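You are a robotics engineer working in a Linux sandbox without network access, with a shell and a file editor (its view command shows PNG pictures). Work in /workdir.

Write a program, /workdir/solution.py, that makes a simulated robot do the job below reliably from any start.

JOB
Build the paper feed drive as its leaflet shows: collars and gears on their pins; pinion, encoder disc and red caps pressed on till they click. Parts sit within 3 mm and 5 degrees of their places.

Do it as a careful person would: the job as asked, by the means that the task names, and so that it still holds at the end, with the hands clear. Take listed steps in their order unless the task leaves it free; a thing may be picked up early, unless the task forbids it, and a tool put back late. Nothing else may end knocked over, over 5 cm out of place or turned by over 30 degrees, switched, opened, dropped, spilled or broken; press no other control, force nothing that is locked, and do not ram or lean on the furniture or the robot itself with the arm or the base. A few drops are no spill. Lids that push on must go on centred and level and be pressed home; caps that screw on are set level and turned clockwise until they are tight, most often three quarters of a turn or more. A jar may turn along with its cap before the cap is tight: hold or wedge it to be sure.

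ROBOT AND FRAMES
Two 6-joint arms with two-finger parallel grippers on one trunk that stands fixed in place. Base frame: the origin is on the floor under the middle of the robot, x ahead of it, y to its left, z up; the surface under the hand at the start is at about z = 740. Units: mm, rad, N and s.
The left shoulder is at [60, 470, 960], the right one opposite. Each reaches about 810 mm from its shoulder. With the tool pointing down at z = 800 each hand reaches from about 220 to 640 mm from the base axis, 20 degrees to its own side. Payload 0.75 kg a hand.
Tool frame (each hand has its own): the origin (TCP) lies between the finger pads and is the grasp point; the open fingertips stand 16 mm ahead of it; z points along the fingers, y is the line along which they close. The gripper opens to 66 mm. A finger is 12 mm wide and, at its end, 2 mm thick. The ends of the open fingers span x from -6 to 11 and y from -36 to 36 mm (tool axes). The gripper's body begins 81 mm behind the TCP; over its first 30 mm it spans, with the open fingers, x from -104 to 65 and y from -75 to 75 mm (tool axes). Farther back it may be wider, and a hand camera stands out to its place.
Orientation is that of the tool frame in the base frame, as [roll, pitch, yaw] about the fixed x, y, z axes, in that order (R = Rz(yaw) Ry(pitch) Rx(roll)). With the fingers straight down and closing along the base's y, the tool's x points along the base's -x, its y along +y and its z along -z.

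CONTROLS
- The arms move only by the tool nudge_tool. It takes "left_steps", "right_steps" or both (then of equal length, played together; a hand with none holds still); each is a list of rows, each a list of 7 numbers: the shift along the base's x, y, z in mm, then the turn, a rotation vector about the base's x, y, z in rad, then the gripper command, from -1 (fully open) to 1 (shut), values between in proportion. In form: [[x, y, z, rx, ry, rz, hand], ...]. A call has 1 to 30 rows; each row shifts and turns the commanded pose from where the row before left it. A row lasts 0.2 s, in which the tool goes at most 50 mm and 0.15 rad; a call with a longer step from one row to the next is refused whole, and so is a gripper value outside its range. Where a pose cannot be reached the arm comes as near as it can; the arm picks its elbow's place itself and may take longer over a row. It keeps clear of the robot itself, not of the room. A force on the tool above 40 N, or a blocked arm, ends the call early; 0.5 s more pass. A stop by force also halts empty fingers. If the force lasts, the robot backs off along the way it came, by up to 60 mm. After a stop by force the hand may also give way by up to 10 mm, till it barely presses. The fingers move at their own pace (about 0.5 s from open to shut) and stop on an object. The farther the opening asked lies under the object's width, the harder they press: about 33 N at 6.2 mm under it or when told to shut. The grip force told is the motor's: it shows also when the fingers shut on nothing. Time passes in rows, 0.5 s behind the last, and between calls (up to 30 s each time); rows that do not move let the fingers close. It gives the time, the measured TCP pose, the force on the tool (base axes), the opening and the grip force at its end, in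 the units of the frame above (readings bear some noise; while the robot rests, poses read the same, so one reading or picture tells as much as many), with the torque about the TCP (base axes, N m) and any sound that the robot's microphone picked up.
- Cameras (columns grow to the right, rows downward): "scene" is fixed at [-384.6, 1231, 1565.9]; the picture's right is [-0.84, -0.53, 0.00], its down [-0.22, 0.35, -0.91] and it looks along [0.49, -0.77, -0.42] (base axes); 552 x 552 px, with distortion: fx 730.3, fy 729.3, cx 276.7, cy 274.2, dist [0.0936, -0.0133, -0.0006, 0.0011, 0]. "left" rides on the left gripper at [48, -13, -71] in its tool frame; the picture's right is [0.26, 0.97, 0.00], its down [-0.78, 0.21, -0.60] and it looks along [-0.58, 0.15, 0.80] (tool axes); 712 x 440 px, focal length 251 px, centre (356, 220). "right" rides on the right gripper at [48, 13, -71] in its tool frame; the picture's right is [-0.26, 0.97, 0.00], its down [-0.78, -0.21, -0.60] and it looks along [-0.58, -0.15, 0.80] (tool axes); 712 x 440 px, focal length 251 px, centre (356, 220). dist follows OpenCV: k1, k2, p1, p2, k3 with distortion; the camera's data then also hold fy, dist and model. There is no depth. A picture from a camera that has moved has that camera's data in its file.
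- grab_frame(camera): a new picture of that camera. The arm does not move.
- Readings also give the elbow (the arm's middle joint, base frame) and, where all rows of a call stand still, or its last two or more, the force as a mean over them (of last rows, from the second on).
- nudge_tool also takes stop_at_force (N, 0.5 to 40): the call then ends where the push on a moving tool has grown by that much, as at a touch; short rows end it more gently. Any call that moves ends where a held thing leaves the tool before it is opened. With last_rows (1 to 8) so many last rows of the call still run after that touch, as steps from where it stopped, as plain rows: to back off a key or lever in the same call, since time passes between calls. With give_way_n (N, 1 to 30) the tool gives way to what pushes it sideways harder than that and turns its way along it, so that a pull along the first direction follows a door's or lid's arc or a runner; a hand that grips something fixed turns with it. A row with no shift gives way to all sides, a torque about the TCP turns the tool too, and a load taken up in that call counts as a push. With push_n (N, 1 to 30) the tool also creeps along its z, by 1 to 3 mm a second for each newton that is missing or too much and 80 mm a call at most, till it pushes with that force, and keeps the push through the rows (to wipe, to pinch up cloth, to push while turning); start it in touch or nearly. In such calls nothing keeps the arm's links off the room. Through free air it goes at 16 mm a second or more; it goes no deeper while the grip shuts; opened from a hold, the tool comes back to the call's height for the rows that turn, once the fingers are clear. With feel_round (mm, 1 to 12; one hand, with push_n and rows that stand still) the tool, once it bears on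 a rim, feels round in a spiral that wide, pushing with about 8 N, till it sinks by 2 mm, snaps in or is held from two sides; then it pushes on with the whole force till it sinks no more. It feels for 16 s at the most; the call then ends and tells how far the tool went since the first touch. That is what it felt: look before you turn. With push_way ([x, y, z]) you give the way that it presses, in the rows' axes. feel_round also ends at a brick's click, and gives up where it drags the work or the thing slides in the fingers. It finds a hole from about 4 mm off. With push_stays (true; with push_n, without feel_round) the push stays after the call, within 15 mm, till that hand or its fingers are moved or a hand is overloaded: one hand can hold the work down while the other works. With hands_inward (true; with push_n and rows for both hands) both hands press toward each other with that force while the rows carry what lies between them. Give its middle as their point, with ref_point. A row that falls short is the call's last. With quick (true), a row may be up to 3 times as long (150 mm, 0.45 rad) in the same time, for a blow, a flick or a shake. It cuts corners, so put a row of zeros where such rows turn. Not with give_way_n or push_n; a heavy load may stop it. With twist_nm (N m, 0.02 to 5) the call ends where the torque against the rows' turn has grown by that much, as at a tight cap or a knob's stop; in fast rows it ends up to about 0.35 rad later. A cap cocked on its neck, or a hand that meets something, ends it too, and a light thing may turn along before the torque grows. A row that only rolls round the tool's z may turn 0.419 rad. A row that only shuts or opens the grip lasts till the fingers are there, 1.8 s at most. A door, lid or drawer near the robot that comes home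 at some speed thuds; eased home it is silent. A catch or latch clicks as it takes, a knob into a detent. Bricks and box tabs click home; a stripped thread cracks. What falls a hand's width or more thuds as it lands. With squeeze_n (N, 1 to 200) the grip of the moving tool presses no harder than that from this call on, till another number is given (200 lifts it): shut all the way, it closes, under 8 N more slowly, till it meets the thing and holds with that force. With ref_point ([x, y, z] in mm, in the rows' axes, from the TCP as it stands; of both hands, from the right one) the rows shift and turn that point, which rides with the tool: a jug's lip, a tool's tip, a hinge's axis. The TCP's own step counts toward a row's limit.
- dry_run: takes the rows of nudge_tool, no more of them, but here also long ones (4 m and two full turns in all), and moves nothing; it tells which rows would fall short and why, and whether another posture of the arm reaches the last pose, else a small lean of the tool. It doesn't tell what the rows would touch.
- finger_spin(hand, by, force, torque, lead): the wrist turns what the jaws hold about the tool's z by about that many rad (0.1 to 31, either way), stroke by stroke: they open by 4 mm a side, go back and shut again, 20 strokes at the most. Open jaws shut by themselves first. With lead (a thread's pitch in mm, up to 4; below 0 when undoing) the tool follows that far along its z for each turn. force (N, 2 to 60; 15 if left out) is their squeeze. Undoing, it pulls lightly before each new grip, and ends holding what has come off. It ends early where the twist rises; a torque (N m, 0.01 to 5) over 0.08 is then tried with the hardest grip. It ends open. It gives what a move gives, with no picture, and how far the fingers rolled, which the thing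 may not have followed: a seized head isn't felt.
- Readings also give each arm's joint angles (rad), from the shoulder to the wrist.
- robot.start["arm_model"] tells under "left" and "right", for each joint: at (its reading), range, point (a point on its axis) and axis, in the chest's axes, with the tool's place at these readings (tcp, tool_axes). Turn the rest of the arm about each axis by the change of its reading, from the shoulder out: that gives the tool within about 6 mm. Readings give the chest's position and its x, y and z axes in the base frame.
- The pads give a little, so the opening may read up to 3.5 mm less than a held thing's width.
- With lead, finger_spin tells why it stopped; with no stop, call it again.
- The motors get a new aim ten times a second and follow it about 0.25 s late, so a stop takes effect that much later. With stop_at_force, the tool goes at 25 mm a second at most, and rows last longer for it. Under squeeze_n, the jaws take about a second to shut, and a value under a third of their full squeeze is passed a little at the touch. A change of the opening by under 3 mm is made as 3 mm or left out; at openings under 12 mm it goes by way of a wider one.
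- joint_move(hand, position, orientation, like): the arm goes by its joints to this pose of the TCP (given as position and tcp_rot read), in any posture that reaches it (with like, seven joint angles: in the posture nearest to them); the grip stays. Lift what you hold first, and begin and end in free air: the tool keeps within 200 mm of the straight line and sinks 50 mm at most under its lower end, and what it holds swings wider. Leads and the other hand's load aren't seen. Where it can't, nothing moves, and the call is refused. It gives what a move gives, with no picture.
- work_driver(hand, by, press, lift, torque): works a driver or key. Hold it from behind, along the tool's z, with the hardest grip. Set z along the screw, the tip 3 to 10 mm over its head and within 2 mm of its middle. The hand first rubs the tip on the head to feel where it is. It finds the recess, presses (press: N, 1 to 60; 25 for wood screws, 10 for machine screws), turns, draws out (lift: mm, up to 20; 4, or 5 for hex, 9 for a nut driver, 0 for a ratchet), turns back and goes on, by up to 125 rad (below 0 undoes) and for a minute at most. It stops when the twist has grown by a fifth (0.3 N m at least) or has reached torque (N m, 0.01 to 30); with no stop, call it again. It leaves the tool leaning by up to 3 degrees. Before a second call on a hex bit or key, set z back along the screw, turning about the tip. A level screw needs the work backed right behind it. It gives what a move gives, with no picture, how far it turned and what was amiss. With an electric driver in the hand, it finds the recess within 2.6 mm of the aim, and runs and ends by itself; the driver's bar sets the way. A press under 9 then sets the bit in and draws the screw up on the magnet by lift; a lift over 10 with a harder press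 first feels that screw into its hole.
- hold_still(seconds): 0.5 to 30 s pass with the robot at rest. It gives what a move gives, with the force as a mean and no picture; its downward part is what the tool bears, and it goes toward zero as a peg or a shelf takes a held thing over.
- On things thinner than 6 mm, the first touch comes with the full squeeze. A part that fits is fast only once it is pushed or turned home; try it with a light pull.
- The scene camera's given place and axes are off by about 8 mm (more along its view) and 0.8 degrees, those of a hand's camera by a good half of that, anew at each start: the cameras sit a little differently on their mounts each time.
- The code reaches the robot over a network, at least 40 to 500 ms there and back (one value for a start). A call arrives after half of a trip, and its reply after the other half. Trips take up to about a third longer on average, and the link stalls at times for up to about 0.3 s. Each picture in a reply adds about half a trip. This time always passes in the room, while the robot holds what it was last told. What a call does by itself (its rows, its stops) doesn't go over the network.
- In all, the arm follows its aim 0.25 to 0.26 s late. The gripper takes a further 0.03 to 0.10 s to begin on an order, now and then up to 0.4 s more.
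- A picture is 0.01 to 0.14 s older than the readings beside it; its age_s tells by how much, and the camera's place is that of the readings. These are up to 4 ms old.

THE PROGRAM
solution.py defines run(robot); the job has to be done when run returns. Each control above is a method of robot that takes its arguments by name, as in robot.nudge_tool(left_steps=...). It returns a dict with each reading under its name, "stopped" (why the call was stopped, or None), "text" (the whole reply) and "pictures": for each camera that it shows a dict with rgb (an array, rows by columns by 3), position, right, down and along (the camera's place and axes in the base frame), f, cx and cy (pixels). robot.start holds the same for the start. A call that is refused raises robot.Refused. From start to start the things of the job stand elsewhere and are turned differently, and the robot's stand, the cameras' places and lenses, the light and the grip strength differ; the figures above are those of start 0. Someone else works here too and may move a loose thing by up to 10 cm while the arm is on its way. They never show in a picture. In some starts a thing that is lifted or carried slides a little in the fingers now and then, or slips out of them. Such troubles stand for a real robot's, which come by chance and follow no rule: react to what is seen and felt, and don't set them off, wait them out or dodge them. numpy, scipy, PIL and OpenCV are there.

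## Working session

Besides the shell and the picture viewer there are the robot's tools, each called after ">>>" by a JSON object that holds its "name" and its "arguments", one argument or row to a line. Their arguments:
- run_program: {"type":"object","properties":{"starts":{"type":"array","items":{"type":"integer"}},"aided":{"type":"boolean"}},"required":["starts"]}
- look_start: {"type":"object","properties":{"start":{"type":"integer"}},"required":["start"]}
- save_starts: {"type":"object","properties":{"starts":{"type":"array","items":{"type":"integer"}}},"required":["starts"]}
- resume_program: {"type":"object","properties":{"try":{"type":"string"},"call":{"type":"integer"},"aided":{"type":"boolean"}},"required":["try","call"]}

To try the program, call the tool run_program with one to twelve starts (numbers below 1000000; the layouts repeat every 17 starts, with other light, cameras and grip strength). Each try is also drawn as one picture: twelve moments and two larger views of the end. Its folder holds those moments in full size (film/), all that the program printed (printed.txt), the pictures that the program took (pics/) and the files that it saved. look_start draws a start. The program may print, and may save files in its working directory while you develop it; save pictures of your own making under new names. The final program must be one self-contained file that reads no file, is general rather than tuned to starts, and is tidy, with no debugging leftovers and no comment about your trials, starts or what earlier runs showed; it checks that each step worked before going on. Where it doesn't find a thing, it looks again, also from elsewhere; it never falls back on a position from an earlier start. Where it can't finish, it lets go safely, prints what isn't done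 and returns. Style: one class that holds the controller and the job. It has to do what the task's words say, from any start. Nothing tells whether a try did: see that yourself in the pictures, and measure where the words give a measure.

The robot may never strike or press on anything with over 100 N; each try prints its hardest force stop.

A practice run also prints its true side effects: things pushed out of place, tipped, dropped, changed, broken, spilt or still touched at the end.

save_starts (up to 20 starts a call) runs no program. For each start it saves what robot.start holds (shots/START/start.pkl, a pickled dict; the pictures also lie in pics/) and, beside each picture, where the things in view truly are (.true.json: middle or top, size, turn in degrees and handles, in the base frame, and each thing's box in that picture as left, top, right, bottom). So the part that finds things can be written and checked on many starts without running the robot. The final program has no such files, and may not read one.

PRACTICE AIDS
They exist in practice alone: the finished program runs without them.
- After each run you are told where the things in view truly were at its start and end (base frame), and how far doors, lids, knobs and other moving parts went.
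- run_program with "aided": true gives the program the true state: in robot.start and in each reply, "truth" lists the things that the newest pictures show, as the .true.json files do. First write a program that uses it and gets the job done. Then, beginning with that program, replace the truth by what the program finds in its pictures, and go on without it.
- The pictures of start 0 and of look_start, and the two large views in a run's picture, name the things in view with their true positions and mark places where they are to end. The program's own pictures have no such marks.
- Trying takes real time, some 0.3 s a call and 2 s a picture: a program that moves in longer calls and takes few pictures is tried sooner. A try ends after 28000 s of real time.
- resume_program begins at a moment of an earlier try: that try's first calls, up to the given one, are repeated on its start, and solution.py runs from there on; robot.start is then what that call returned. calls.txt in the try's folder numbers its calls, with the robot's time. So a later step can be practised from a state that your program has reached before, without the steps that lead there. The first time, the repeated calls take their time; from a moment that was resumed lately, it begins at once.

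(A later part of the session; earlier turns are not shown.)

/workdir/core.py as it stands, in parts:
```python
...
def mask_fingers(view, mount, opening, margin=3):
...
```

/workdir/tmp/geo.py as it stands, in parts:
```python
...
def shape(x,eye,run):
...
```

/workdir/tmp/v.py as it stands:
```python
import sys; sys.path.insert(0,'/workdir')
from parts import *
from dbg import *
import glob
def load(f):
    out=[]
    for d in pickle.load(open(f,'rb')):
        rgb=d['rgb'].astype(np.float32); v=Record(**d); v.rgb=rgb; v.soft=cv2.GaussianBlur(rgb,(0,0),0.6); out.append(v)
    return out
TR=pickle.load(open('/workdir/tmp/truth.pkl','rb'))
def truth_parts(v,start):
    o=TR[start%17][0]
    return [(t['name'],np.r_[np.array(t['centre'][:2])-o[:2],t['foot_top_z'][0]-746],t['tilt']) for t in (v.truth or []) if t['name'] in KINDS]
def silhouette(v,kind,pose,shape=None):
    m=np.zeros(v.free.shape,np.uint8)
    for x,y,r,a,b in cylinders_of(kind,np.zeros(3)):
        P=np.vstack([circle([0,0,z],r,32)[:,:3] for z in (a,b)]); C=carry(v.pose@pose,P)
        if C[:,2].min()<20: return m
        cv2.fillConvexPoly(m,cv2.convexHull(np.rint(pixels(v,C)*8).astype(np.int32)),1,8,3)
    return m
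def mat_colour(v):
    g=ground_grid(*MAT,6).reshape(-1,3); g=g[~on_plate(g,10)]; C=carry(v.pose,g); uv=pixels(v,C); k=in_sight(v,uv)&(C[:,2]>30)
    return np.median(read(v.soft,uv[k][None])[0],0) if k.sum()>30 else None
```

>>> {"name": "run_program", "arguments": {
  "starts": [0,1,2,7],
  "aided": true
}}

```text
start 0: the program ran to its end; ended at 891 s after 465 calls; force stops 0; side effects: none; picture: runs/017_start0/film.png
truly, at the start (base frame, mm): white gear middle [391.0, -246.0, 755.0], turned 90.0 degrees; black gear middle [466.0, -196.0, 755.0], turned 8.0 degrees; short collar middle [476.0, 147.0, 750.0], turned 32.0 degrees; cream gear middle [550.0, 160.0, 755.0], turned -90.0 degrees; tall collar middle [565.0, 290.0, 749.0], turned -122.0 degrees; orange gear middle [401.0, -157.0, 755.0], turned -95.0 degrees; grey gear middle [562.0, 235.0, 755.0], turned -90.0 degrees; short collar middle [407.0, 251.0, 750.0], turned -25.0 degrees; green gear middle [534.0, -292.0, 755.0], turned -18.0 degrees; tall collar middle [441.0, 178.0, 755.0], turned -19.0 degrees; motor pinion middle [511.0, 240.0, 755.0], turned 9.0 degrees; encoder disc middle [432.0, 100.0, 753.0], turned -83.0 degrees; retaining cap middle [542.0, -221.0, 752.0], turned 164.0 degrees; retaining cap middle [423.0, 216.0, 752.0], turned -16.0 degrees; retaining cap middle [467.0, 227.0, 752.0], turned -155.0 degrees; retaining cap middle [406.0, 164.0, 752.0], turned 38.0 degrees
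truly, at the end (base frame, mm): white gear middle [512.0, -2.0, 765.0], turned 131.0 degrees; black gear middle [530.0, 30.0, 773.0], turned 50.0 degrees; short collar middle [553.0, 33.0, 760.0], turned 139.0 degrees; cream gear middle [517.0, 65.0, 783.0], turned -100.0 degrees; orange gear middle [513.0, -53.0, 765.0], turned -73.0 degrees; grey gear middle [527.0, -78.0, 774.0], turned -156.0 degrees; green gear middle [514.0, -112.0, 783.0], turned 15.0 degrees; tall collar middle [515.0, -112.0, 765.0], turned -59.0 degrees; motor pinion middle [524.0, -29.0, 765.0], turned -74.0 degrees; encoder disc middle [524.0, -29.0, 781.0], turned -112.0 degrees; retaining cap middle [515.0, -112.0, 799.0], turned -171.0 degrees; retaining cap middle [517.0, 65.0, 799.0], turned -49.0 degrees; retaining cap middle [511.0, -2.0, 781.0], turned 164.0 degrees; retaining cap middle [530.0, 30.0, 790.0], turned 9.0 degrees; retaining cap middle [527.0, -78.0, 790.0], turned 141.0 degrees; retaining cap middle [513.0, -53.0, 781.0], turned 169.0 degrees
the short collar is no longer where it was
END 890.4 18

start 1: the program ran to its end; ended at 809 s after 446 calls; force stops 0; side effects: none; picture: runs/017_start1/film.png
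truly, at the start (base frame, mm): white gear middle [413.0, -242.0, 755.0], turned -151.0 degrees; black gear middle [537.0, -146.0, 755.0], turned -157.0 degrees; short collar middle [424.0, 289.0, 750.0], turned 28.0 degrees; cream gear middle [550.0, 210.0, 755.0], turned -90.0 degrees; tall collar middle [376.0, 57.0, 755.0], turned 80.0 degrees; orange gear middle [428.0, -177.0, 755.0], turned -91.0 degrees; grey gear middle [562.0, 285.0, 755.0], turned -90.0 degrees; short collar middle [392.0, 96.0, 750.0], turned 151.0 degrees; green gear middle [569.0, -245.0, 755.0], turned -59.0 degrees; tall collar middle [434.0, 345.0, 749.0], turned 168.0 degrees; motor pinion middle [376.0, 232.0, 755.0], turned -118.0 degrees; encoder disc middle [378.0, 294.0, 753.0], turned -128.0 degrees; retaining cap middle [439.0, 123.0, 752.0], turned -113.0 degrees; retaining cap middle [382.0, -121.0, 752.0], turned -170.0 degrees; retaining cap middle [421.0, 234.0, 752.0], turned 38.0 degrees; retaining cap middle [387.0, -10.0, 752.0], turned -73.0 degrees
truly, at the end (base frame, mm): white gear middle [511.0, 48.0, 765.0], turned -120.0 degrees; black gear middle [530.0, 80.0, 774.0], turned -107.0 degrees; cream gear middle [517.0, 115.0, 783.0], turned -107.0 degrees; tall collar middle [515.0, -62.0, 765.0], turned 70.0 degrees; orange gear middle [514.0, -3.0, 765.0], turned -61.0 degrees; grey gear middle [528.0, -28.0, 774.0], turned -146.0 degrees; green gear middle [515.0, -62.0, 783.0], turned -34.0 degrees; tall collar middle [517.0, 115.0, 765.0], turned 66.0 degrees; motor pinion middle [524.0, 21.0, 765.0], turned 164.0 degrees; encoder disc middle [524.0, 21.0, 781.0], turned -179.0 degrees; retaining cap middle [515.0, -62.0, 799.0], turned -138.0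 degrees; retaining cap middle [527.0, -28.0, 790.0], turned -155.0 degrees; retaining cap middle [517.0, 115.0, 799.0], turned 5.0 degrees; retaining cap middle [513.0, -3.0, 781.0], turned -59.0 degrees; retaining cap middle [511.0, 48.0, 781.0], turned -132.0 degrees; retaining cap middle [530.0, 80.0, 790.0], turned 97.0 degrees
the black gear is no longer where it was
the cream gear is no longer where it was
END 809.2 18

start 2: the program ran to its end; ended at 1046 s after 468 calls; force stops 2, the hardest at 40 N; side effects: none; picture: runs/017_start2/film.png
truly, at the start (base frame, mm): white gear middle [555.0, -173.0, 755.0], turned -167.0 degrees; black gear middle [461.0, -186.0, 755.0], turned 49.0 degrees; short collar middle [493.0, 86.0, 750.0], turned -31.0 degrees; cream gear middle [591.0, 209.0, 755.0], turned 134.0 degrees; tall collar middle [492.0, 231.0, 755.0], turned 52.0 degrees; orange gear middle [468.0, -265.0, 755.0], turned 66.0 degrees; grey gear middle [542.0, 291.0, 755.0], turned 127.0 degrees; short collar middle [454.0, 49.0, 750.0], turned -63.0 degrees; green gear middle [607.0, -238.0, 755.0], turned -90.0 degrees; tall collar middle [438.0, 140.0, 755.0], turned 85.0 degrees; motor pinion middle [420.0, 14.0, 755.0], turned -164.0 degrees; encoder disc middle [430.0, 254.0, 753.0], turned 141.0 degrees; retaining cap middle [430.0, -28.0, 752.0], turned 22.0 degrees; retaining cap middle [497.0, 135.0, 752.0], turned -113.0 degrees; retaining cap middle [423.0, 98.0, 752.0], turned 154.0 degrees; retaining cap middle [487.0, 41.0, 752.0], turned 81.0 degrees
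truly, at the end (base frame, mm): white gear middle [561.0, 49.0, 765.0], turned -123.0 degrees; black gear middle [579.0, 80.0, 774.0], turned 111.0 degrees; cream gear middle [567.0, 115.0, 783.0], turned 125.0 degrees; tall collar middle [564.0, -62.0, 765.0], turned 4.0 degrees; orange gear middle [563.0, -4.0, 765.0], turned 113.0 degrees; grey gear middle [577.0, -28.0, 774.0], turned 73.0 degrees; green gear middle [565.0, -62.0, 783.0], turned -73.0 degrees; tall collar middle [567.0, 115.0, 765.0], turned 76.0 degrees; motor pinion middle [574.0, 21.0, 765.0], turned 137.0 degrees; encoder disc middle [574.0, 21.0, 781.0], turned 79.0 degrees; retaining cap middle [579.0, 80.0, 790.0], turned 24.0 degrees; retaining cap middle [577.0, -28.0, 790.0], turned -144.0 degrees; retaining cap middle [567.0, 115.0, 799.0], turned 131.0 degrees; retaining cap middle [563.0, -3.0, 781.0], turned 66.0 degrees; retaining cap middle [565.0, -62.0, 799.0], turned 54.0 degrees; retaining cap middle [561.0, 48.0, 781.0], turned -30.0 degrees
END 1045.9 18

start 7: the program ran to its end; ended at 166 s after 133 calls; force stops 0; side effects: none; picture: runs/017_start7/film.png
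truly, at the start (base frame, mm): white gear middle [441.0, -112.0, 755.0], turned 115.0 degrees; black gear middle [370.0, -110.0, 755.0], turned -90.0 degrees; short collar middle [334.0, 260.0, 750.0], turned -43.0 degrees; cream gear middle [450.0, 260.0, 755.0], turned -90.0 degrees; tall collar middle [480.0, 393.0, 749.0], turned 121.0 degrees; orange gear middle [325.0, -199.0, 755.0], turned -163.0 degrees; grey gear middle [462.0, 335.0, 755.0], turned -90.0 degrees; short collar middle [342.0, 154.0, 750.0], turned 27.0 degrees; green gear middle [433.0, -207.0, 755.0], turned -50.0 degrees; tall collar middle [358.0, 393.0, 749.0], turned -32.0 degrees; motor pinion middle [285.0, 274.0, 755.0], turned -12.0 degrees; encoder disc middle [305.0, 210.0, 753.0], turned -93.0 degrees; retaining cap middle [279.0, 364.0, 752.0], turned 155.0 degrees; retaining cap middle [275.0, 51.0, 752.0], turned -126.0 degrees; retaining cap middle [370.0, -170.0, 752.0], turned -9.0 degrees; retaining cap middle [273.0, -167.0, 752.0], turned -28.0 degrees
truly, at the end (base frame, mm): white gear middle [441.0, -112.0, 755.0], turned 115.0 degrees; black gear middle [370.0, -110.0, 755.0], turned -90.0 degrees; short collar middle [334.0, 260.0, 750.0], turned -43.0 degrees; cream gear middle [450.0, 260.0, 755.0], turned -90.0 degrees; tall collar middle [480.0, 393.0, 749.0], turned 121.0 degrees; orange gear middle [325.0, -199.0, 755.0], turned -163.0 degrees; grey gear middle [462.0, 335.0, 755.0], turned -90.0 degrees; short collar middle [342.0, 154.0, 750.0], turned 27.0 degrees; green gear middle [433.0, -207.0, 755.0], turned -50.0 degrees; tall collar middle [358.0, 393.0, 749.0], turned -32.0 degrees; motor pinion middle [285.0, 274.0, 755.0], turned -12.0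 degrees; encoder disc middle [305.0, 210.0, 753.0], turned -93.0 degrees; retaining cap middle [279.0, 364.0, 752.0], turned 155.0 degrees; retaining cap middle [275.0, 51.0, 752.0], turned -126.0 degrees; retaining cap middle [370.0, -170.0, 752.0], turned -9.0 degrees; retaining cap middle [273.0, -167.0, 752.0], turned -28.0 degrees
the motor pinion is no longer where it was
FAILED no way to take the motor pinion to its pin
END 166.3 0
```

```bash
cd /workdir; cp main.py old/main2.py; grep -v "miss\|look#" runs/017_start0/out.txt | cut -c1-200 | sed -n 1,125p
```

```text
    new green gear [   7.99 -272.42    9.  ] up True 0.78 0
    new short collar [-48.89 167.41   4.49] up True 0.88 0.69
    new tall collar [-83.89 198.85   8.98] up True 0.88 0.79
    new orange gear [-124.63 -137.35    9.  ] up True 0.94 0
    new retaining cap [-57.96 247.7    5.98] up True 0.92 0.75
    new retaining cap [  35.06 -165.38    6.  ] up False 0.97 0.92
    new retaining cap [  16.04 -201.34    6.  ] up True 0.99 0.91
    new retaining cap [-101.97  237.18    5.99] up True 0.97 0.76
    new retaining cap [-76.29  62.29   5.99] up True 0.93 0.71
    new retaining cap [-119.14  185.09    5.99] up True 0.94 0.76
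    new encoder disc [-93.12 120.52   7.01] up True 0.96 0.46
    new black gear [ -58.02 -177.46    9.02] up False 0.79 0.42
    new white gear [-132.93 -226.74    8.99] up True 0.73 0.54
    new retaining cap [  36.14 -165.46    5.98] up True 0.95 0.75
    new black gear [ -59.23 -177.07    9.01] up True 0.8 0.55
    new cream gear [ 23.34 181.34   9.  ] up True 0.85 0
    new tall collar [ 37.62 312.47   2.99] up True 0.87 0.77
    new motor pinion [-15.98 261.7    8.99] up True 0.91 0.6
    new grey gear [ 35.15 256.28   9.01] up True 0.87 0.53
    new short collar [-118.96  272.18    4.49] up True 0.93 0.77
PLAN t=58 motor pinion [  0.07 -10.05   9.7 ] ('left', np.float64(0.52), array([-15.98, 261.7 ,   8.99]), np.float64(0.47), array([ 0.62,  0.64,  1.75, -0.72,  0.52, -1.66]), None)
      moved [ 0.52 -0.4   1.09] F [ 1.8 -2.  -1.5] load 
    held 14.3 0.81 [ 0.09 -0.2   0.03] [-0.  0.]  free 0.75 [-0.47 -0.06  0.51] [0.01 4.32] at [ 1.92  0.1  13.66]
  thread motor [0.79 1.1  0.75 0.15 0.79 2.85] gap 6.6
    held 14.0 0.45 [ 0.28  0.2  -0.04] [ 0.06 -0.04]  free 0.2 [-4.41 -1.09  1.38] [ 0.19 -6.97] at [ 2.15 -0.1  13.83]
      moved [0.49 0.03 0.08] F [-2.4  2.  -2.9] load [ 0.02 -9.48 31.8 ]
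  threaded
      moved [ 0.26 -0.48  3.36] F [-14.2  14.7   1.7] load [  0.29 -10.5   13.04]
   | EVENT None ['heard: snap']
  PRESSED True [-4.06  6.07 -5.08]
      moved [-0.45  0.34 -1.19] F [ 14.  -14.   -3.1] load 
    SEATED motor pinion 0.1 0.54 62
PLAN t=110 orange gear [-11.14 -34.03   9.7 ] ('right', np.float64(0.21), array([-124.63, -137.35,    9.  ]), np.float64(0.47), array([ 0.92,  0.56,  1.9 , -0.75,  0.55, -1.51]), None)
      moved [0.33 0.09 1.63] F [ 0.1 -0.7 -2.2] load 
    held 14.3 0.53 [-0.73  0.18 -0.02] [0.01 0.  ]  free 0.48 [-0.34  0.07  0.4 ] [ 0.04 -3.71] at [ 1.5  -0.19 14.07]
  thread orange [ 0.82  0.85  1.23 -0.34  0.66 -2.41] gap 4.7
    held 14.3 0.59 [ 0.22  0.18 -0.03] [0.08 0.04]  free 0.62 [ 0.29  0.3  -0.76] [0.32 0.23] at [ 1.68 -0.38 14.2 ]
      moved [0.12 0.33 0.76] F [-7.3 -6.9 -1.2] load [-11.6  -34.22  32.47]
  threaded
      moved [0.52 0.71 0.66] F [ 0.  -0.4 -0.2] load [-10.63 -33.26  11.36]
      moved [ 0.28 -0.89 -2.  ] F [-1.1 -2.  -2.6] load 
    SEATED orange gear -1.2 0.6 110
PLAN t=157 white gear [-12.75  17.72   9.7 ] ('right', np.float64(0.07), array([-132.93, -226.74,    8.99]), np.float64(0.47), array([ 0.82,  0.47,  2.11, -0.84,  0.55, -1.23]), None)
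      moved [0.4 0.1 0.5] F [ 0.7 -0.6 -0.8] load 
    held 17.9 0.61 [ 0.6   0.07 -0.09] [-0. -0.]  free 0.63 [ 0.58  0.43 -1.44] [0.47 0.4 ] at [ 2.89  0.09 13.64]
  thread white [ 0.87  0.98  0.98 -0.29  0.77 -2.48] gap 6.0
    held 17.9 0.38 [-0.26  0.25  0.01] [ 0.05 -0.  ]  free 0.37 [-0.29  0.27  0.04] [0.17 0.07] at [ 2.66 -0.17 13.52]
      moved [0.67 0.19 0.91] F [-1.7 -1.7 -1.1] load [-12.6   17.33  32.62]
  threaded
      moved [0.54 0.41 2.8 ] F [-1.  -1.  -0.8] load [-12.16  18.11  13.51]
      moved [-0.16 -0.26 -2.99] F [-6.  -6.2 -2.4] load 
    SEATED white gear -1.0 0.38 121
PLAN t=189 short collar [ 5.52 49.33  9.7 ] ('left', np.float64(0.5), array([-48.89, 167.41,   4.49]), np.float64(0.47), array([ 0.79,  0.68,  1.69, -0.68,  0.48, -1.84]), None)
      moved [0.44 0.66 0.69] F [ 2.5 -1.5 -1.6] load 
    held 12.3 0.92 [-0.32 -1.11  0.07] [0. 0.]  free 0.98 [-0.3  -1.    2.39] [0.02 0.57] at [ 2.14 -0.11 13.46]
  thread black [ 0.87  1.04  0.88 -0.43  0.91 -2.07] gap 3.1
    held 12.3 0.52 [ 0.   -0.41  0.04] [0. 0.]  free 0.56 [ 0.09 -0.29  0.99] [0.01 0.5 ] at [ 2.16  0.31 13.42]
      moved [ 0.96 -1.45  3.38] F [ 0.7 -1.3  1.3] load [ 5.95 48.38 44.11]
  threaded
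      moved [ 7.11 -0.74 19.  ] F [-3.3  4.5 12.4] load [12.98 48.5  33.91]
      moved [ 7.94 -0.53 17.79] F [ 5.5 -6.9 11.1] load [13.84 48.61 32.72]
      moved [ 8.14 -0.42 17.49] F [-10.2  14.3   7.9] load [14.04 48.72 32.42]
      moved [ 0.49 -0.88 -1.91] F [ 5.5 -5.7 -3.1] load 
    new short collar [28.81 52.6  14.19] up True 0.89 0.61
    SEATED short collar None 0.25 88
PLAN t=232 short collar [  3.11 -58.74   9.7 ] ('right', np.float64(1.55), array([28.81, 52.6 , 14.19]), np.float64(0.63), array([ 0.86,  1.14,  0.76, -0.33,  0.66, -2.58]), None)
    GONE short collar [28.81 52.6  14.19]
TROUBLE the short collar is no longer where it was
      moved [0.27 0.85 2.14] F [ 8.3 10.4 -0.9] load 
PLAN t=245 short collar [  3.11 -58.74   9.7 ] ('left', np.float64(0.61), array([-118.96,  272.18,    4.49]), np.float64(0.47), array([ 0.8 ,  0.51,  2.07, -0.9 ,  0.55, -1.13]), array([-113.1,  -40. 
    GONE retaining cap [-76.29  62.29   5.99]
      moved [-0.25 -0.09 -0.45] F [-0.1  0.2 -1.5] load 
    held 12.6 0.86 [ 1.49 -0.77  0.06] [-0.  0.]  free 0.99 [ 1.55 -0.69  2.52] [0.01 0.7 ] at [ 3.29 -0.13 13.44]
    held 12.6 0.59 [0.17 0.09 0.04] [-0.  0.]  free 0.96 [0.06 0.03 2.12] [-0.02  0.36] at [ 3.46 -0.22 13.49]
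    new retaining cap [-75.54  60.51   5.97] up True 0.98 0.71
      moved [ 0.59 -1.01  0.6 ] F [ 4.8 -9.  -1.1] load [-112.52  -41.08   -1.38]
      moved [-0.32  0.72 -3.97] F [  7.2 -14.5  -4.2] load 
PLAN t=278 short collar [  3.11 -58.74   9.7 ] ('right', np.float64(0.69), array([-112.52,  -41.08,    4.5 ]), np.float64(0.33), array([ 0.92,  0.72,  1.55, -0.25,  0.59, -2.46]), None)
      moved [-0.    0.42  1.34] F [-3.8 -3.  -1. ] load 
    held 12.6 0.92 [0.48 0.07 0.04] [0. 0.]  free 0.94 [0.46 0.01 0.38] [0.06 2.23] at [ 3.02  0.05 14.36]
  thread grey [ 0.8   1.1   0.72 -0.3   1.25 -1.75] gap 3.5
    held 12.6 0.83 [-0.06 -0.07  0.06] [0.01 0.  ]  free 0.84 [ 0.15 -0.14  1.26] [0.06 0.81] at [ 2.98  0.12 14.28]
      moved [0.59 0.55 2.31] F [11.2 11.4 -0.6] load [  3.15 -58.65  43.02]
  threaded
      moved [-0.13 -0.04 -0.35] F [ 4.5  3.8 -3.1] load [  2.96 -58.81  12.35]
      moved [ 0.55 -0.06  0.42] F [14.6 14.3 -2.5] load 
    new short collar [28.84 52.9  14.19] up True 0.99 0.75
    SEATED short collar -0.5 0.78 87
PLAN t=321 tall collar [ -9.36 -93.07   9.7 ] ('left', np.float64(0.08), array([-83.89, 198.85,   8.98]), np.float64(0.47), array([ 0.84,  0.61,  1.82, -0.77,  0.57, -1.46]), array([-81.1, -24. ,   0.
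      moved [-0.11 -0.25  0.78] F [-0.1  0.7 -2.4] load 
    held 12.6 0.91 [ 0.2  -0.05  0.08] [-0.  0.]  free 0.91 [0.21 0.14 2.16] [-0.28  0.49] at [ 2.94  0.08 13.77]
    held 12.6 0.66 [ 0.08 -0.08  0.07] [-0.02  0.01]  free 0.79 [0.12 0.12 1.28] [-0.19 -0.25] at [ 3.04  0.16 13.74]
      moved [-0.43 -0.28  0.51] F [-3.4  7.5 -0.3] load [-81.57 -24.23  -1.52]
      moved [-0.31  0.2  -1.68] F [ 4.2 -7.7 -3.3] load 
PLAN t=354 tall collar [ -9.36 -93.07   9.7 ] ('right', np.float64(0.18), array([-81.57, -24.23,   9.  ]), np.float64(0.47), array([ 0.94,  0.78,  1.46, -0.5 ,  0.58, -2.09]), None)
      moved [-1.39  0.03 -0.34] F [ 0.1  1.5 -1.1] load 
    held 12.3 0.58 [0.85 0.09 0.06] [ 0. -0.]  free 0.81 [0.99 0.04 1.23] [ 0.28 -1.93] at [ 4.28  0.18 13.54]
  thread green [ 0.75  0.74  1.48 -0.42  0.54 -2.3 ] gap 6.3
    held 12.3 0.44 [0.04 0.1  0.05] [ 0.01 -0.  ]  free 0.53 [0.31 0.   0.86] [ 0.22 -2.29] at [ 4.33  0.08 13.51]
      moved [0.36 0.14 0.08] F [-3.7 -3.  -1.6] load [ -9.6  -93.42  49.8 ]
  threaded
      moved [0.27 0.66 0.72] F [ 6.1  5.8 -1.7] load [ -9.03 -92.46  11.45]
      moved [ 0.95 -0.48  0.66] F [ 3.2  2.5 -1.8] load 
    SEATED tall collar 0.2 0.82 83
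PLAN t=391 tall collar [-7.24 84.64  9.7 ] ('left', np.float64(0.48), array([ 37.62, 312.47,   2.99]), np.float64(0.33), array([ 0.47,  0.99,  1.01, -0.31,  1.28, -0.99]), None)
      moved [ 0.37 -0.5  -0.13] F [ 0.2 -0.7 -2.2] load 
    held 12.6 0.71 [ 0.46 -0.33 -0.03] [-0.    0.01]  free 0.74 [ 0.34 -0.35 -0.66] [-0.04  0.58] at [ 4.24 -0.09 13.31]
  thread cream [ 0.79  0.89  1.12 -0.22  0.83 -2.47] gap 7.0
    held 12.6 0.73 [-0.05 -0.11  0.01] [-0.03  0.05]  free 0.76 [-0.13 -0.09 -0.03] [0.06 1.11] at [ 4.19  0.02 13.29]
      moved [ 0.19 -1.01  0.37] F [ 2.1 -1.3 -3.5] load [-7.55 84.07 50.13]
  threaded
      moved [ 0.39 -0.8   0.88] F [-2.4  2.6 -2. ] load [-6.83 83.78 11.59]
      moved [ 0.13 -1.3   0.11] F [ 2.9 -4.2 -2. ] load 
    SEATED tall collar 0.6 0.77 82
PLAN t=429 grey gear [  3.11 -58.74  18.7 ] ('left', np.float64(0.78), array([ 35.15, 256.28,   9.01]), np.float64(0.63), array([ 0.63,  0.75,  1.61, -0.98,  0.57, -1.42]), None)
      moved [ 0.82 -0.3   1.31] F [ 0.7 -1.5  0.4] load 
    held 21.8 0.43 [ 0.24 -0.39 -0.07] [0. 0.]  free 0.54 [ 0.41 -0.38 -0.62] [-0.15  3.15] at [ 1.08  0.14 13.88]
  thread grey [ 0.89  1.18  0.64 -0.09  0.67 -2.98] gap 7.5
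    held 21.6 0.41 [ 0.31 -0.09 -0.01] [0.   0.05]  free 0.52 [ 0.34  0.02 -1.46] [0.09 4.39] at [ 1.32  0.23 14.07]
      moved [ 0.39 -1.18  2.68] F [-10.3  12.5   0. ] load [  3.   -59.34  43.39]
  threaded
      moved [ 4.71 -4.93 20.66] F [-14.8  17.6   7.9] load [  8.22 -64.09  40.66]
      moved [ 4.11 -4.74 18.46] F [ 6.3 -8.7  7.9] load [  7.58 -63.94  38.46]
      moved [ 3.96 -4.73 18.35] F [-1.7  1.   5.5] load [  7.54 -63.91  38.39]
      moved [ 0.85 -1.28  2.18] F [ 10.  -11.8  -0.1] load 
```

```bash
cd /workdir && grep -v "miss" runs/017_start7/out.txt | cut -c1-200 | tail -75
```

```text
   look#5 r 483 0.76 [0.53 1.48 2.13] [ 0.34 -0.07  0.16]
   look#6 r 99 0.85 [-0.39 -1.2  -0.59] [-0.26  0.05  0.08]
    new retaining cap [-150.79  -28.05    5.99] up True 0.98 0.78
   look#7 r 292 0.83 [ 0.37  1.03 -0.27] [ 0.   -0.07  0.17]
   look#8 l 539 0.64 [-11.49  -8.64   6.79] [ 1.28 -2.79 -0.25]
   look#8 l 599 0.65 [-0.    0.   -0.47] [ 0.01  0.07 -0.04]
   look#9 l 599 0.65 [-0.05 -0.01 -0.22] [-0.01  0.02 -0.01]
    new short collar [-91.02 183.46   4.5 ] up True 0.96 0.79
    new retaining cap [-147.67  291.41    5.99] up False 0.88 0.61
    new motor pinion [-141.34  199.01    8.99] up True 0.93 0.61
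   look#10 r 357 0.84 [-0.06  0.36 -0.53] [ 0.02 -0.01  0.07]
   look#11 r 221 0.77 [-1.09  0.98  0.07] [0.08 0.07 0.16]
    new retaining cap [-146.45  285.6     5.99] up True 0.95 0.71
   look#12 l 596 0.66 [ 0.02 -0.   -0.15] [ 0.   -0.03  0.  ]
    GONE retaining cap [-152.13   81.25    5.98]
   look#13 l 544 0.56 [ 2.92  0.49 -1.76] [ 0.23 -0.33  0.65]
    new tall collar [-64.14 319.73   2.99] up False 0.83 0.78
    new retaining cap [-153.69   85.4     5.99] up False 0.83 0.79
   look#14 l 546 0.58 [ 0.21  0.1  -0.14] [ 0.04 -0.04  0.07]
    new retaining cap [-153.94   85.06    5.99] up True 0.89 0.79
   look#15 l 544 0.57 [ 0.04  0.02 -0.14] [ 0.03 -0.01  0.06]
   look#16 l 538 0.56 [-0.18 -0.08 -0.13] [-0.02  0.04  0.04]
   look#17 l 536 0.56 [ 0.07 -0.02  0.06] [-0.04 -0.04  0.04]
    GONE motor pinion [-141.34  199.01    8.99]
   look#18 l 535 0.6 [-0.19  0.03 -0.27] [0.02 0.04 0.07]
   look#19 l 548 0.58 [ 0.09  0.19 -0.17] [ 0.06 -0.07  0.17]
    new short collar [-65.32 330.51  -1.48] up False 0.75 0.73
   look#20 l 539 0.6 [ 0.05 -0.07 -0.13] [-0.03  0.    0.12]
   look#21 l 553 0.65 [ 0.14  0.03 -0.54] [-0.01 -0.02  0.13]
    new tall collar [-66.12 319.95   3.01] up False 0.74 0.68
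   look#22 l 573 0.63 [0.2  0.28 0.6 ] [-0.07  0.03  0.15]
   look#23 l 554 0.66 [ 0.4  -0.02 -0.57] [-0.03  0.03  0.11]
   look#24 l 551 0.68 [ 0.11  0.17 -0.53] [0.03 0.05 0.04]
   look#25 l 559 0.68 [-0.04  0.16 -0.06] [-0.    0.06  0.06]
   look#26 l 558 0.67 [ 0.08  0.2  -0.09] [0.05 0.04 0.05]
   look#27 r 421 0.81 [ 1.08 -0.38  0.79] [-0.06 -0.16 -0.24]
    new motor pinion [-140.38  194.71    8.98] up True 0.89 0.66
   look#28 l 573 0.64 [-0.27 -0.49  0.42] [-0.13  0.01 -0.13]
   look#29 l 569 0.58 [ 1.18  0.25 -2.48] [ 0.15 -0.02  0.17]
    new cream gear [ 25.2  179.17   9.02] up False 0.84 0
PLAN t=105 motor pinion [  0.07 -10.05   9.7 ] ('left', np.float64(0.48), array([-140.38,  194.71,    8.98]), np.float64(0.33), array([ 0.85,  0.45,  2.13, -0.22,  0.85, -0.48]), None)
   look#30 l 379 0.58 [-0.61 -0.04  1.23] [-0.23  0.13  0.11]
    new short collar [ 58.37 325.44  -1.48] up False 0.73 0.69
TROUBLE the motor pinion is no longer where it was
   | EVENT None ['the right forearm leant on something, up to 4 N']
      moved [ 42.12 -79.15  13.54] F [-10.   14.3  -5.1] load 
   look#31 l 571 0.68 [-0.01  0.17  0.37] [ 0.07 -0.03 -0.13]
   look#32 l 559 0.69 [ 0.01 -0.09  0.35] [-0.06  0.03 -0.03]
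   look#33 l 530 0.68 [-0.08 -0.16  0.19] [-0.04 -0.01 -0.04]
   look#34 l 529 0.69 [-0.05  0.03 -0.08] [ 0.02  0.02 -0.03]
   look#35 l 530 0.72 [-0.02  0.06 -0.02] [-0.01  0.03  0.03]
   look#36 l 523 0.7 [0.02 0.09 0.07] [0.01 0.02 0.06]
   look#37 l 532 0.71 [ 0.03 -0.01 -0.04] [-0.04  0.01  0.01]
   look#38 l 533 0.71 [-0.14  0.05 -0.31] [-0.01  0.08  0.09]
   look#39 l 533 0.7 [-0.02  0.21 -0.11] [0.04 0.03 0.09]
   look#40 l 533 0.71 [ 0.05  0.08 -0.15] [-0.01 -0.    0.02]
   look#41 r 168 0.8 [-0.3  -1.56 -0.58] [-0.15  0.1  -0.11]
   look#42 l 481 0.68 [-0.57 -1.44 -0.41] [-0.42  0.03 -0.43]
    new motor pinion [-139.87  197.      9.  ] up False 0.9 0.59
   look#43 l 550 0.68 [0.18 0.72 2.13] [-0.01 -0.11  0.13]
    new cream gear [ 24.45 178.76   9.01] up True 0.85 0
   look#44 l 564 0.67 [ 0.06 -0.03 -0.26] [-0.03 -0.   -0.  ]
   look#45 l 561 0.69 [ 0.19 -0.04  0.15] [-0.04 -0.04  0.04]
   look#46 l 535 0.72 [-0.04 -0.01  0.13] [-0.02 -0.01  0.  ]
   look#47 l 515 0.73 [ 0.15 -0.12  0.22] [-0.05 -0.07 -0.02]
PLAN t=166 motor pinion [  0.07 -10.05   9.7 ] None
Traceback (most recent call last):
  File "/workdir/exp.py", line 56, in run
    try: s.build()
         ~~~~~~~^^
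  File "/workdir/main.py", line 582, in build
    raise RuntimeError(f"no way to take the {kind} to its pin")
RuntimeError: no way to take the motor pinion to its pin

END 166.3 0
```

```bash
cd /workdir && grep "miss\|EVENT\|STOP" runs/017_start7/out.txt | cut -c1-160 | head -40; sed -n 1,40p runs/017_start7/calls.txt | cut -c1-220
```

```text
      miss l 32 [ 0.7 -0.3  1.1] [-1.7   0.6   1.44]
      miss r 35 [0.7 0.8 0.3] [-0.06  2.07 -4.21]
      miss r 12 [ 0.89 -1.1   2.9 ] [ 3.72  1.13 -4.29]
      miss r 12 [-0.89  1.77 -0.73] [ 1.95 -3.79  6.73]
      miss r 9 [-1.74  0.31  0.33] [-2.33 -0.35  7.65]
      miss r 9 [-1.43  0.6  -0.47] [ 3.1  -2.86 -2.29]
      miss r 8 [ 0.37 -1.44  0.49] [0.17 1.77 1.54]
      miss r 9 [ 0.77 -0.91  0.1 ] [-0.05  0.32 -0.78]
      miss r 20 [ 0.59 -1.13 -0.49] [ 1.63 -0.61  0.5 ]
      miss l 12 [-0.71 -0.71 -0.6 ] [-1.73 -3.64  1.29]
      miss r 22 [ 1.84 -0.45 -1.53] [-0.46 -2.63 -5.6 ]
      miss r 8 [ 1.66 -0.11 -3.15] [-7.2   0.66 -3.  ]
      miss r 23 [-365.31 -455.43 -119.16] [    3.54   276.46 -1215.8 ]
      miss l 13 [-56.3  158.   -69.04] [-91.58 -82.69 539.58]
      miss l 29 [-116.26  348.22  -14.33] [  386.81 -1122.41  1517.57]
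      miss l 39 [-117.05  311.22  -59.5 ] [  31.13 -556.69 1289.21]
      miss l 39 [-74.75 308.91 -76.51] [ 339.23 -790.35 1565.96]
      miss l 39 [-74.88 265.64 -93.91] [ -61.48 -558.06 1130.79]
      miss l 31 [-91.16 226.76 -65.86] [-421.87 -428.54  430.31]
      miss l 27 [-163.31  194.7  -124.9 ] [-255.05   79.31  182.78]
      miss l 30 [-92.23 341.85 -50.76] [ -50.51 -973.96 1078.55]
      miss l 30 [-194.05  185.07 -153.72] [-192.16  169.7    48.78]
      miss l 29 [-333.48  365.28 -213.42] [-305.93  257.68  402.38]
      miss l 39 [-182.8   385.58  -57.03] [ 318.12 -706.67 1484.9 ]
      miss l 30 [-216.89   87.07 -169.09] [-131.79  116.9   -36.02]
      miss l 32 [-332.08  419.81 -146.15] [ -94.64 -289.49 1098.56]
      miss l 31 [-150.05  110.25 -193.32] [-80.32 153.73 -30.54]
      miss l 24 [-213.26   -7.36 -196.44] [ -39.33   89.94 -169.56]
      miss l 32 [-418.15  368.74 -255.12] [  -0.9   280.35 1119.72]
      miss r 37 [ -18.41 -286.65  -26.37] [   8.1     1.32 -663.17]
      miss r 29 [-475.09 -525.56 -204.48] [  -72.13   293.3  -1389.25]
      miss l 41 [ -95.72  281.02 -109.98] [ 142.9  -264.07 1432.07]
      miss l 32 [-178.29  357.29 -122.2 ] [ -93.38 -370.04 1183.53]
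      miss l 46 [-187.85  252.89  -94.95] [ 355.75    6.12 2085.88]
   | EVENT None ['the right forearm leant on something, up to 4 N']
      miss l 27 [-183.04  401.11 -135.68] [ -91.02 -101.13  844.79]
      miss l 31 [-256.29  411.9  -175.72] [-107.15  241.81  565.03]
      miss l 36 [-252.91  402.08  -88.51] [ 223.2  -324.37 1724.22]
      miss l 34 [-221.94  329.17 -138.19] [-315.74  116.03  609.68]
      miss l 28 [-198.09  293.4  -145.88] [-68.68 229.36 429.67]
1 6.8 s nudge_tool
2 8.2 s nudge_tool
3 14.7 s nudge_tool
4 16.7 s nudge_tool
5 20.1 s nudge_tool
6 20.1 s grab_frame
7 20.6 s grab_frame
8 25.0 s nudge_tool
9 25.0 s grab_frame
10 28.1 s nudge_tool
11 28.1 s grab_frame
12 31.1 s nudge_tool
13 31.1 s grab_frame
14 33.9 s nudge_tool
15 34.0 s grab_frame
16 37.0 s nudge_tool
17 37.1 s grab_frame
18 42.2 s nudge_tool
19 45.6 s nudge_tool
20 45.7 s grab_frame
21 46.0 s grab_frame
22 52.0 s nudge_tool
23 52.1 s grab_frame
24 54.9 s nudge_tool
25 54.9 s grab_frame
26 56.6 s nudge_tool
27 57.7 s nudge_tool
28 57.8 s grab_frame
29 59.7 s nudge_tool
30 60.4 s nudge_tool
31 60.5 s grab_frame
32 62.0 s nudge_tool
33 62.7 s nudge_tool
34 62.8 s grab_frame
35 64.2 s nudge_tool
36 65.0 s nudge_tool
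37 65.0 s grab_frame
38 66.3 s nudge_tool
39 67.1 s nudge_tool
40 67.1 s grab_frame
```

View /workdir/runs/017_start7/film.png

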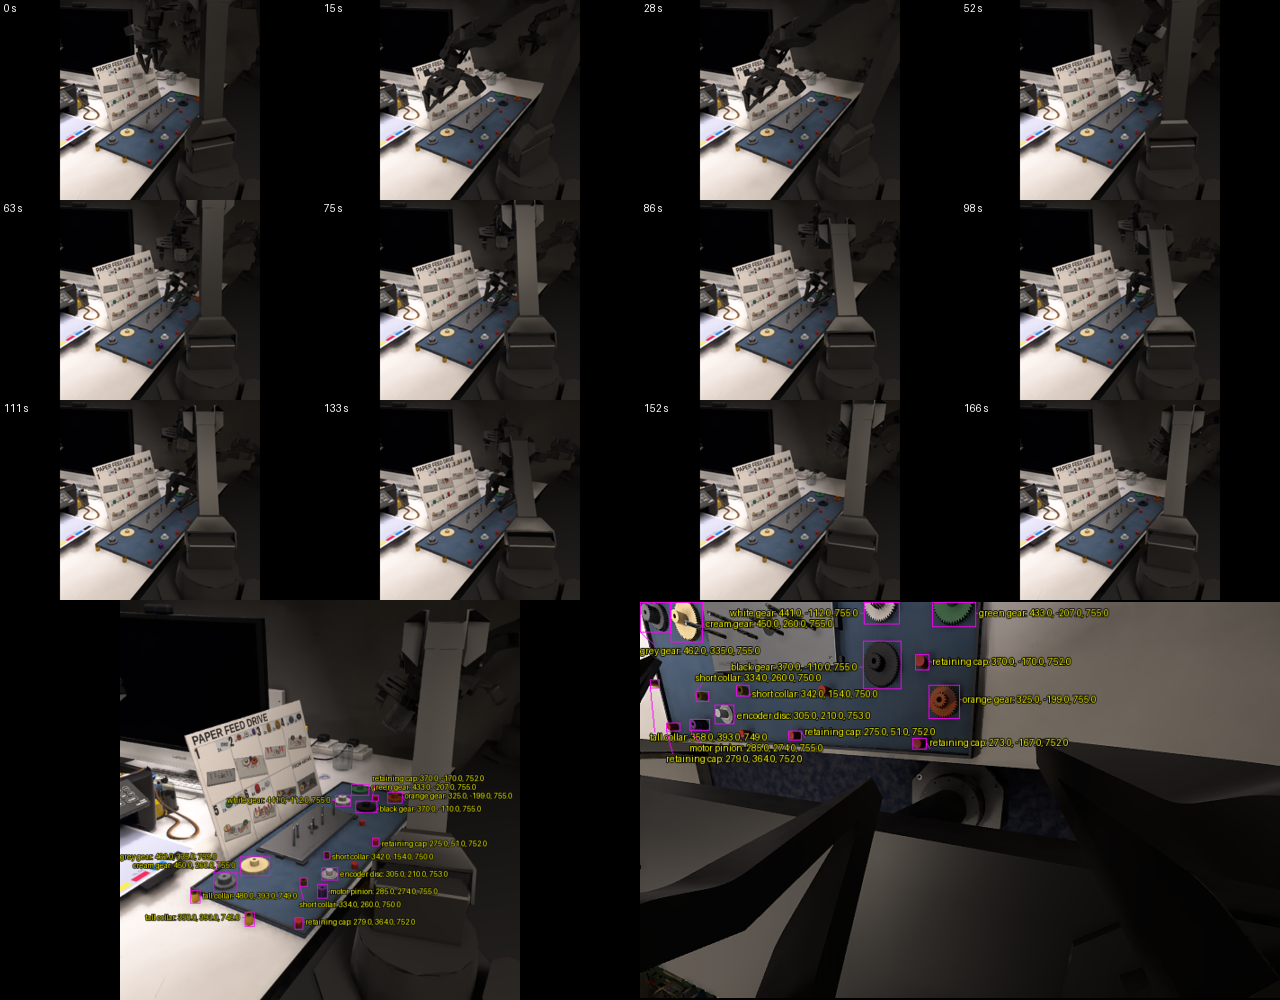

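```bash
cd /workdir && cat >> tmp/v.py <<'E'
def loadpk(d):
    out={}
    with open(d+'/views.pk','rb') as f:
        while True:
            try: x=pickle.load(f)
            except EOFError: break
            out[x['n']]=x
    return out
def mk(x):
    from parts import sort_colours
    v=Record(**x); v.rgb=cv2.imdecode(x['png'],1).astype(np.float32); v.soft=cv2.GaussianBlur(v.rgb,(0,0),0.6); v.free=np.ones(v.rgb.shape[:2],np.uint8); mask_fingers(v,x['mount'],x['opening']); return v
def crop(im,c,r,sc):
    c=np.rint(np.asarray(c)*sc).astype(int); r=int(r*sc); im=cv2.copyMakeBorder(im,r,r,r,r,0); return im[c[1]:c[1]+2*r,c[0]:c[0]+2*r].copy()
E
for s in 0 1 2; do echo "== $s"; grep -v "miss\|look#\| new " runs/017_start$s/out.txt | awk '/^PLAN/{printf "\n%s %s %s %s: ",$2,$3,$4,($0~/None\)$/?"":"relay")} /thread [a-z]/{t=1;n=0;printf "%s gap %s ",$2,$NF} /moved/&&t{n++; printf "(%s) ",$NF} /threaded/{t=0} /SEATED/{printf "SEATED %s %s ",$4,$5} /PRESSED/{printf "%s ",$0} /TROUBLE|GONE|STOP/{printf "<%s> ",substr($0,1,70)}'; echo; done
```

```text
== 0

t=58 motor pinion : motor gap 6.6 (])   PRESSED True [-4.06  6.07 -5.08] SEATED 0.1 0.54 
t=110 orange gear : orange gap 4.7 (32.47]) SEATED -1.2 0.6 
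t=157 white gear : white gap 6.0 (32.62]) SEATED -1.0 0.38 
t=189 short collar : black gap 3.1 (44.11]) SEATED None 0.25 
t=232 short collar : <    GONE short collar [28.81 52.6  14.19]> <TROUBLE the short collar is no longer where it was> 
t=245 short collar relay: <    GONE retaining cap [-76.29  62.29   5.99]> 
t=278 short collar : grey gap 3.5 (43.02]) SEATED -0.5 0.78 
t=321 tall collar relay: 
t=354 tall collar : green gap 6.3 (]) SEATED 0.2 0.82 
t=391 tall collar : cream gap 7.0 (50.13]) SEATED 0.6 0.77 
t=429 grey gear : grey gap 7.5 (43.39]) SEATED -1.2 0.48 
t=468 black gear : black gap 5.6 (41.66]) SEATED -2.3 0.52 
t=505 green gear : green gap 6.9 (50.08]) SEATED -0.1 0.49 
t=540 cream gear : cream gap 7.5 (48.96]) SEATED -0.4 0.49 
t=574 retaining cap : orange gap 4.9 (35.86]) (35.29]) (34.74])   PRESSED True [-1.05  0.43 -1.32] SEATED 0.0 0.85 
t=624 retaining cap : white gap 4.7 (31.14])   PRESSED True [-0.26  0.46 -1.21] SEATED 0.0 0.93 
t=662 retaining cap : black gap 3.5 (43.46])   PRESSED True [-1.    0.02 -2.37] SEATED 0.6 0.95 
t=700 retaining cap : grey gap 3.1 (42.24])   PRESSED True [-0.06  0.23 -1.95] <    GONE retaining cap [  16.04 -201.34    6.  ]> SEATED 0.3 0.96 
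t=745 retaining cap : green gap 3.9 (])   PRESSED True [-0.53  0.63 -1.64] SEATED 0.3 0.98 
t=781 retaining cap : cream gap 4.2 (51.12])   PRESSED True [-0.77 -0.4  -2.72] SEATED 0.2 0.93 
t=820 encoder disc : motor gap 3.4 (40.71]) (36.03]) (35.97]) (32.82])   PRESSED True [-1.02  0.04 -0.24] SEATED 0.9 0.65 
== 1
<    GONE retaining cap [-86.15  93.5    5.99]> 
t=59 motor pinion : motor gap 5.2 (31.92])   PRESSED True [-0.86  1.78  0.14] SEATED 0.3 0.63 
t=105 orange gear : orange gap 5.3 (32.45]) SEATED -2.1 0.55 
t=145 white gear : white gap 5.5 (37.33]) (]) SEATED -2.9 0.4 
t=183 short collar : black gap 3.9 (44.98]) (42.09]) SEATED 0.1 0.76 
t=226 short collar : grey gap 5.5 (]) SEATED 0.4 0.84 
t=266 tall collar : green gap 6.9 (50.38]) SEATED -0.3 0.83 
t=311 tall collar : cream gap 6.7 (54.54]) (51.09]) SEATED 1.1 0.79 
t=358 grey gear : grey gap 4.2 (42.33]) SEATED 0.1 0.44 
t=388 black gear relay: <    GONE retaining cap [-77.31  46.14   5.99]> 
t=419 black gear : <    GONE black gear [-96.74 -63.71   9.  ]> <TROUBLE the black gear is no longer where it was> 
t=432 black gear : black gap 4.8 (45.46]) (40.93]) SEATED -1.3 0.61 
t=472 green gear : green gap 6.1 (50.14]) SEATED -0.3 0.5 
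t=505 cream gear : <TROUBLE the cream gear is no longer where it was> 
t=525 cream gear : cream gap 6.0 (48.49]) SEATED 0.2 0.58 
t=556 retaining cap : orange gap 1.8 (31.67])   PRESSED True [-0.04  0.8  -0.53] SEATED -0.3 0.94 
t=589 retaining cap : white gap 3.5 (31.63])   PRESSED True [-0.14 -0.03 -1.72] SEATED 0.2 0.96 
t=624 retaining cap : <    GONE retaining cap [-144.02 -151.09    6.  ]> black gap 4.1 (42.65])   PRESSED True [-1.06 -0.16 -2.58] SEATED -0.0 0.9 
t=661 retaining cap : grey gap 5.5 (43.99])   PRESSED True [-1.25 -0.   -1.89] SEATED -0.3 0.98 
t=698 retaining cap : green gap 3.8 (49.93])   PRESSED True [-0.68  0.85 -3.43] SEATED -0.1 0.99 
t=733 retaining cap : cream gap 3.6 (51.05])   PRESSED True [-0.71  0.49 -3.32] SEATED 0.1 0.96 
t=767 encoder disc : motor gap 3.5 (31.15])   PRESSED True [-0.62  0.89 -0.23] SEATED 0.3 0.54 
== 2

t=82 motor pinion : motor gap 4.1 (32.57]) <   | STOP stopped in row 4 (left hand): the force on the tool passed i>   PRESSED False [-3.54  4.6  -0.74] SEATED 1.1 0.63 
t=146 orange gear : orange gap 4.3 (32.36]) SEATED -1.5 0.58 
t=198 white gear : white gap 3.4 (38.04]) (36.59]) (33.51]) SEATED -1.7 0.38 
t=261 short collar : black gap 3.2 (39.67]) SEATED 0.9 0.8 
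t=303 short collar : grey gap 4.1 (40.32]) SEATED 0.4 0.82 
t=356 tall collar relay: 
t=400 tall collar : green gap 6.9 (52.34]) SEATED -0.9 0.84 
t=446 tall collar : cream gap 6.9 (52.91]) SEATED 0.5 0.8 
t=493 grey gear : grey gap 3.2 (41.57]) SEATED -1.2 0.5 
t=534 black gear relay: 
t=572 black gear : <    GONE retaining cap [-78.81 104.77   5.99]> black gap 5.1 (44.45]) (]) SEATED -1.2 0.55 
t=629 green gear : green gap 7.5 (]) SEATED -0.4 0.51 
t=671 cream gear : cream gap 6.7 (]) SEATED 0.3 0.5 
t=715 retaining cap : orange gap 3.0 (32.49])   PRESSED True [-0.97 -0.15 -2.89] SEATED -0.2 0.87 
t=760 retaining cap : white gap 3.0 (31.65])   PRESSED True [ 0.05  0.3  -1.27] SEATED 0.1 0.93 
t=798 retaining cap : black gap 2.6 (43.22])   PRESSED True [-1.16  0.14 -1.5 ] SEATED 0.5 0.96 
t=843 retaining cap : grey gap 3.7 (39.95])   PRESSED True [-1.48  1.31 -2.83] SEATED -0.0 0.96 
t=890 retaining cap : green gap 5.4 (52.57])   PRESSED True [-2.62  0.37 -2.5 ] SEATED 0.1 0.98 
t=936 retaining cap : cream gap 4.4 (])   PRESSED True [-0.4   0.26 -2.26] SEATED 0.5 0.96 
t=988 encoder disc : motor gap 3.7 (]) <   | STOP stopped in row 3 (left hand): the force on the tool passed i>   PRESSED True [-2.41  2.07 -0.12] SEATED 0.5 0.63 
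```

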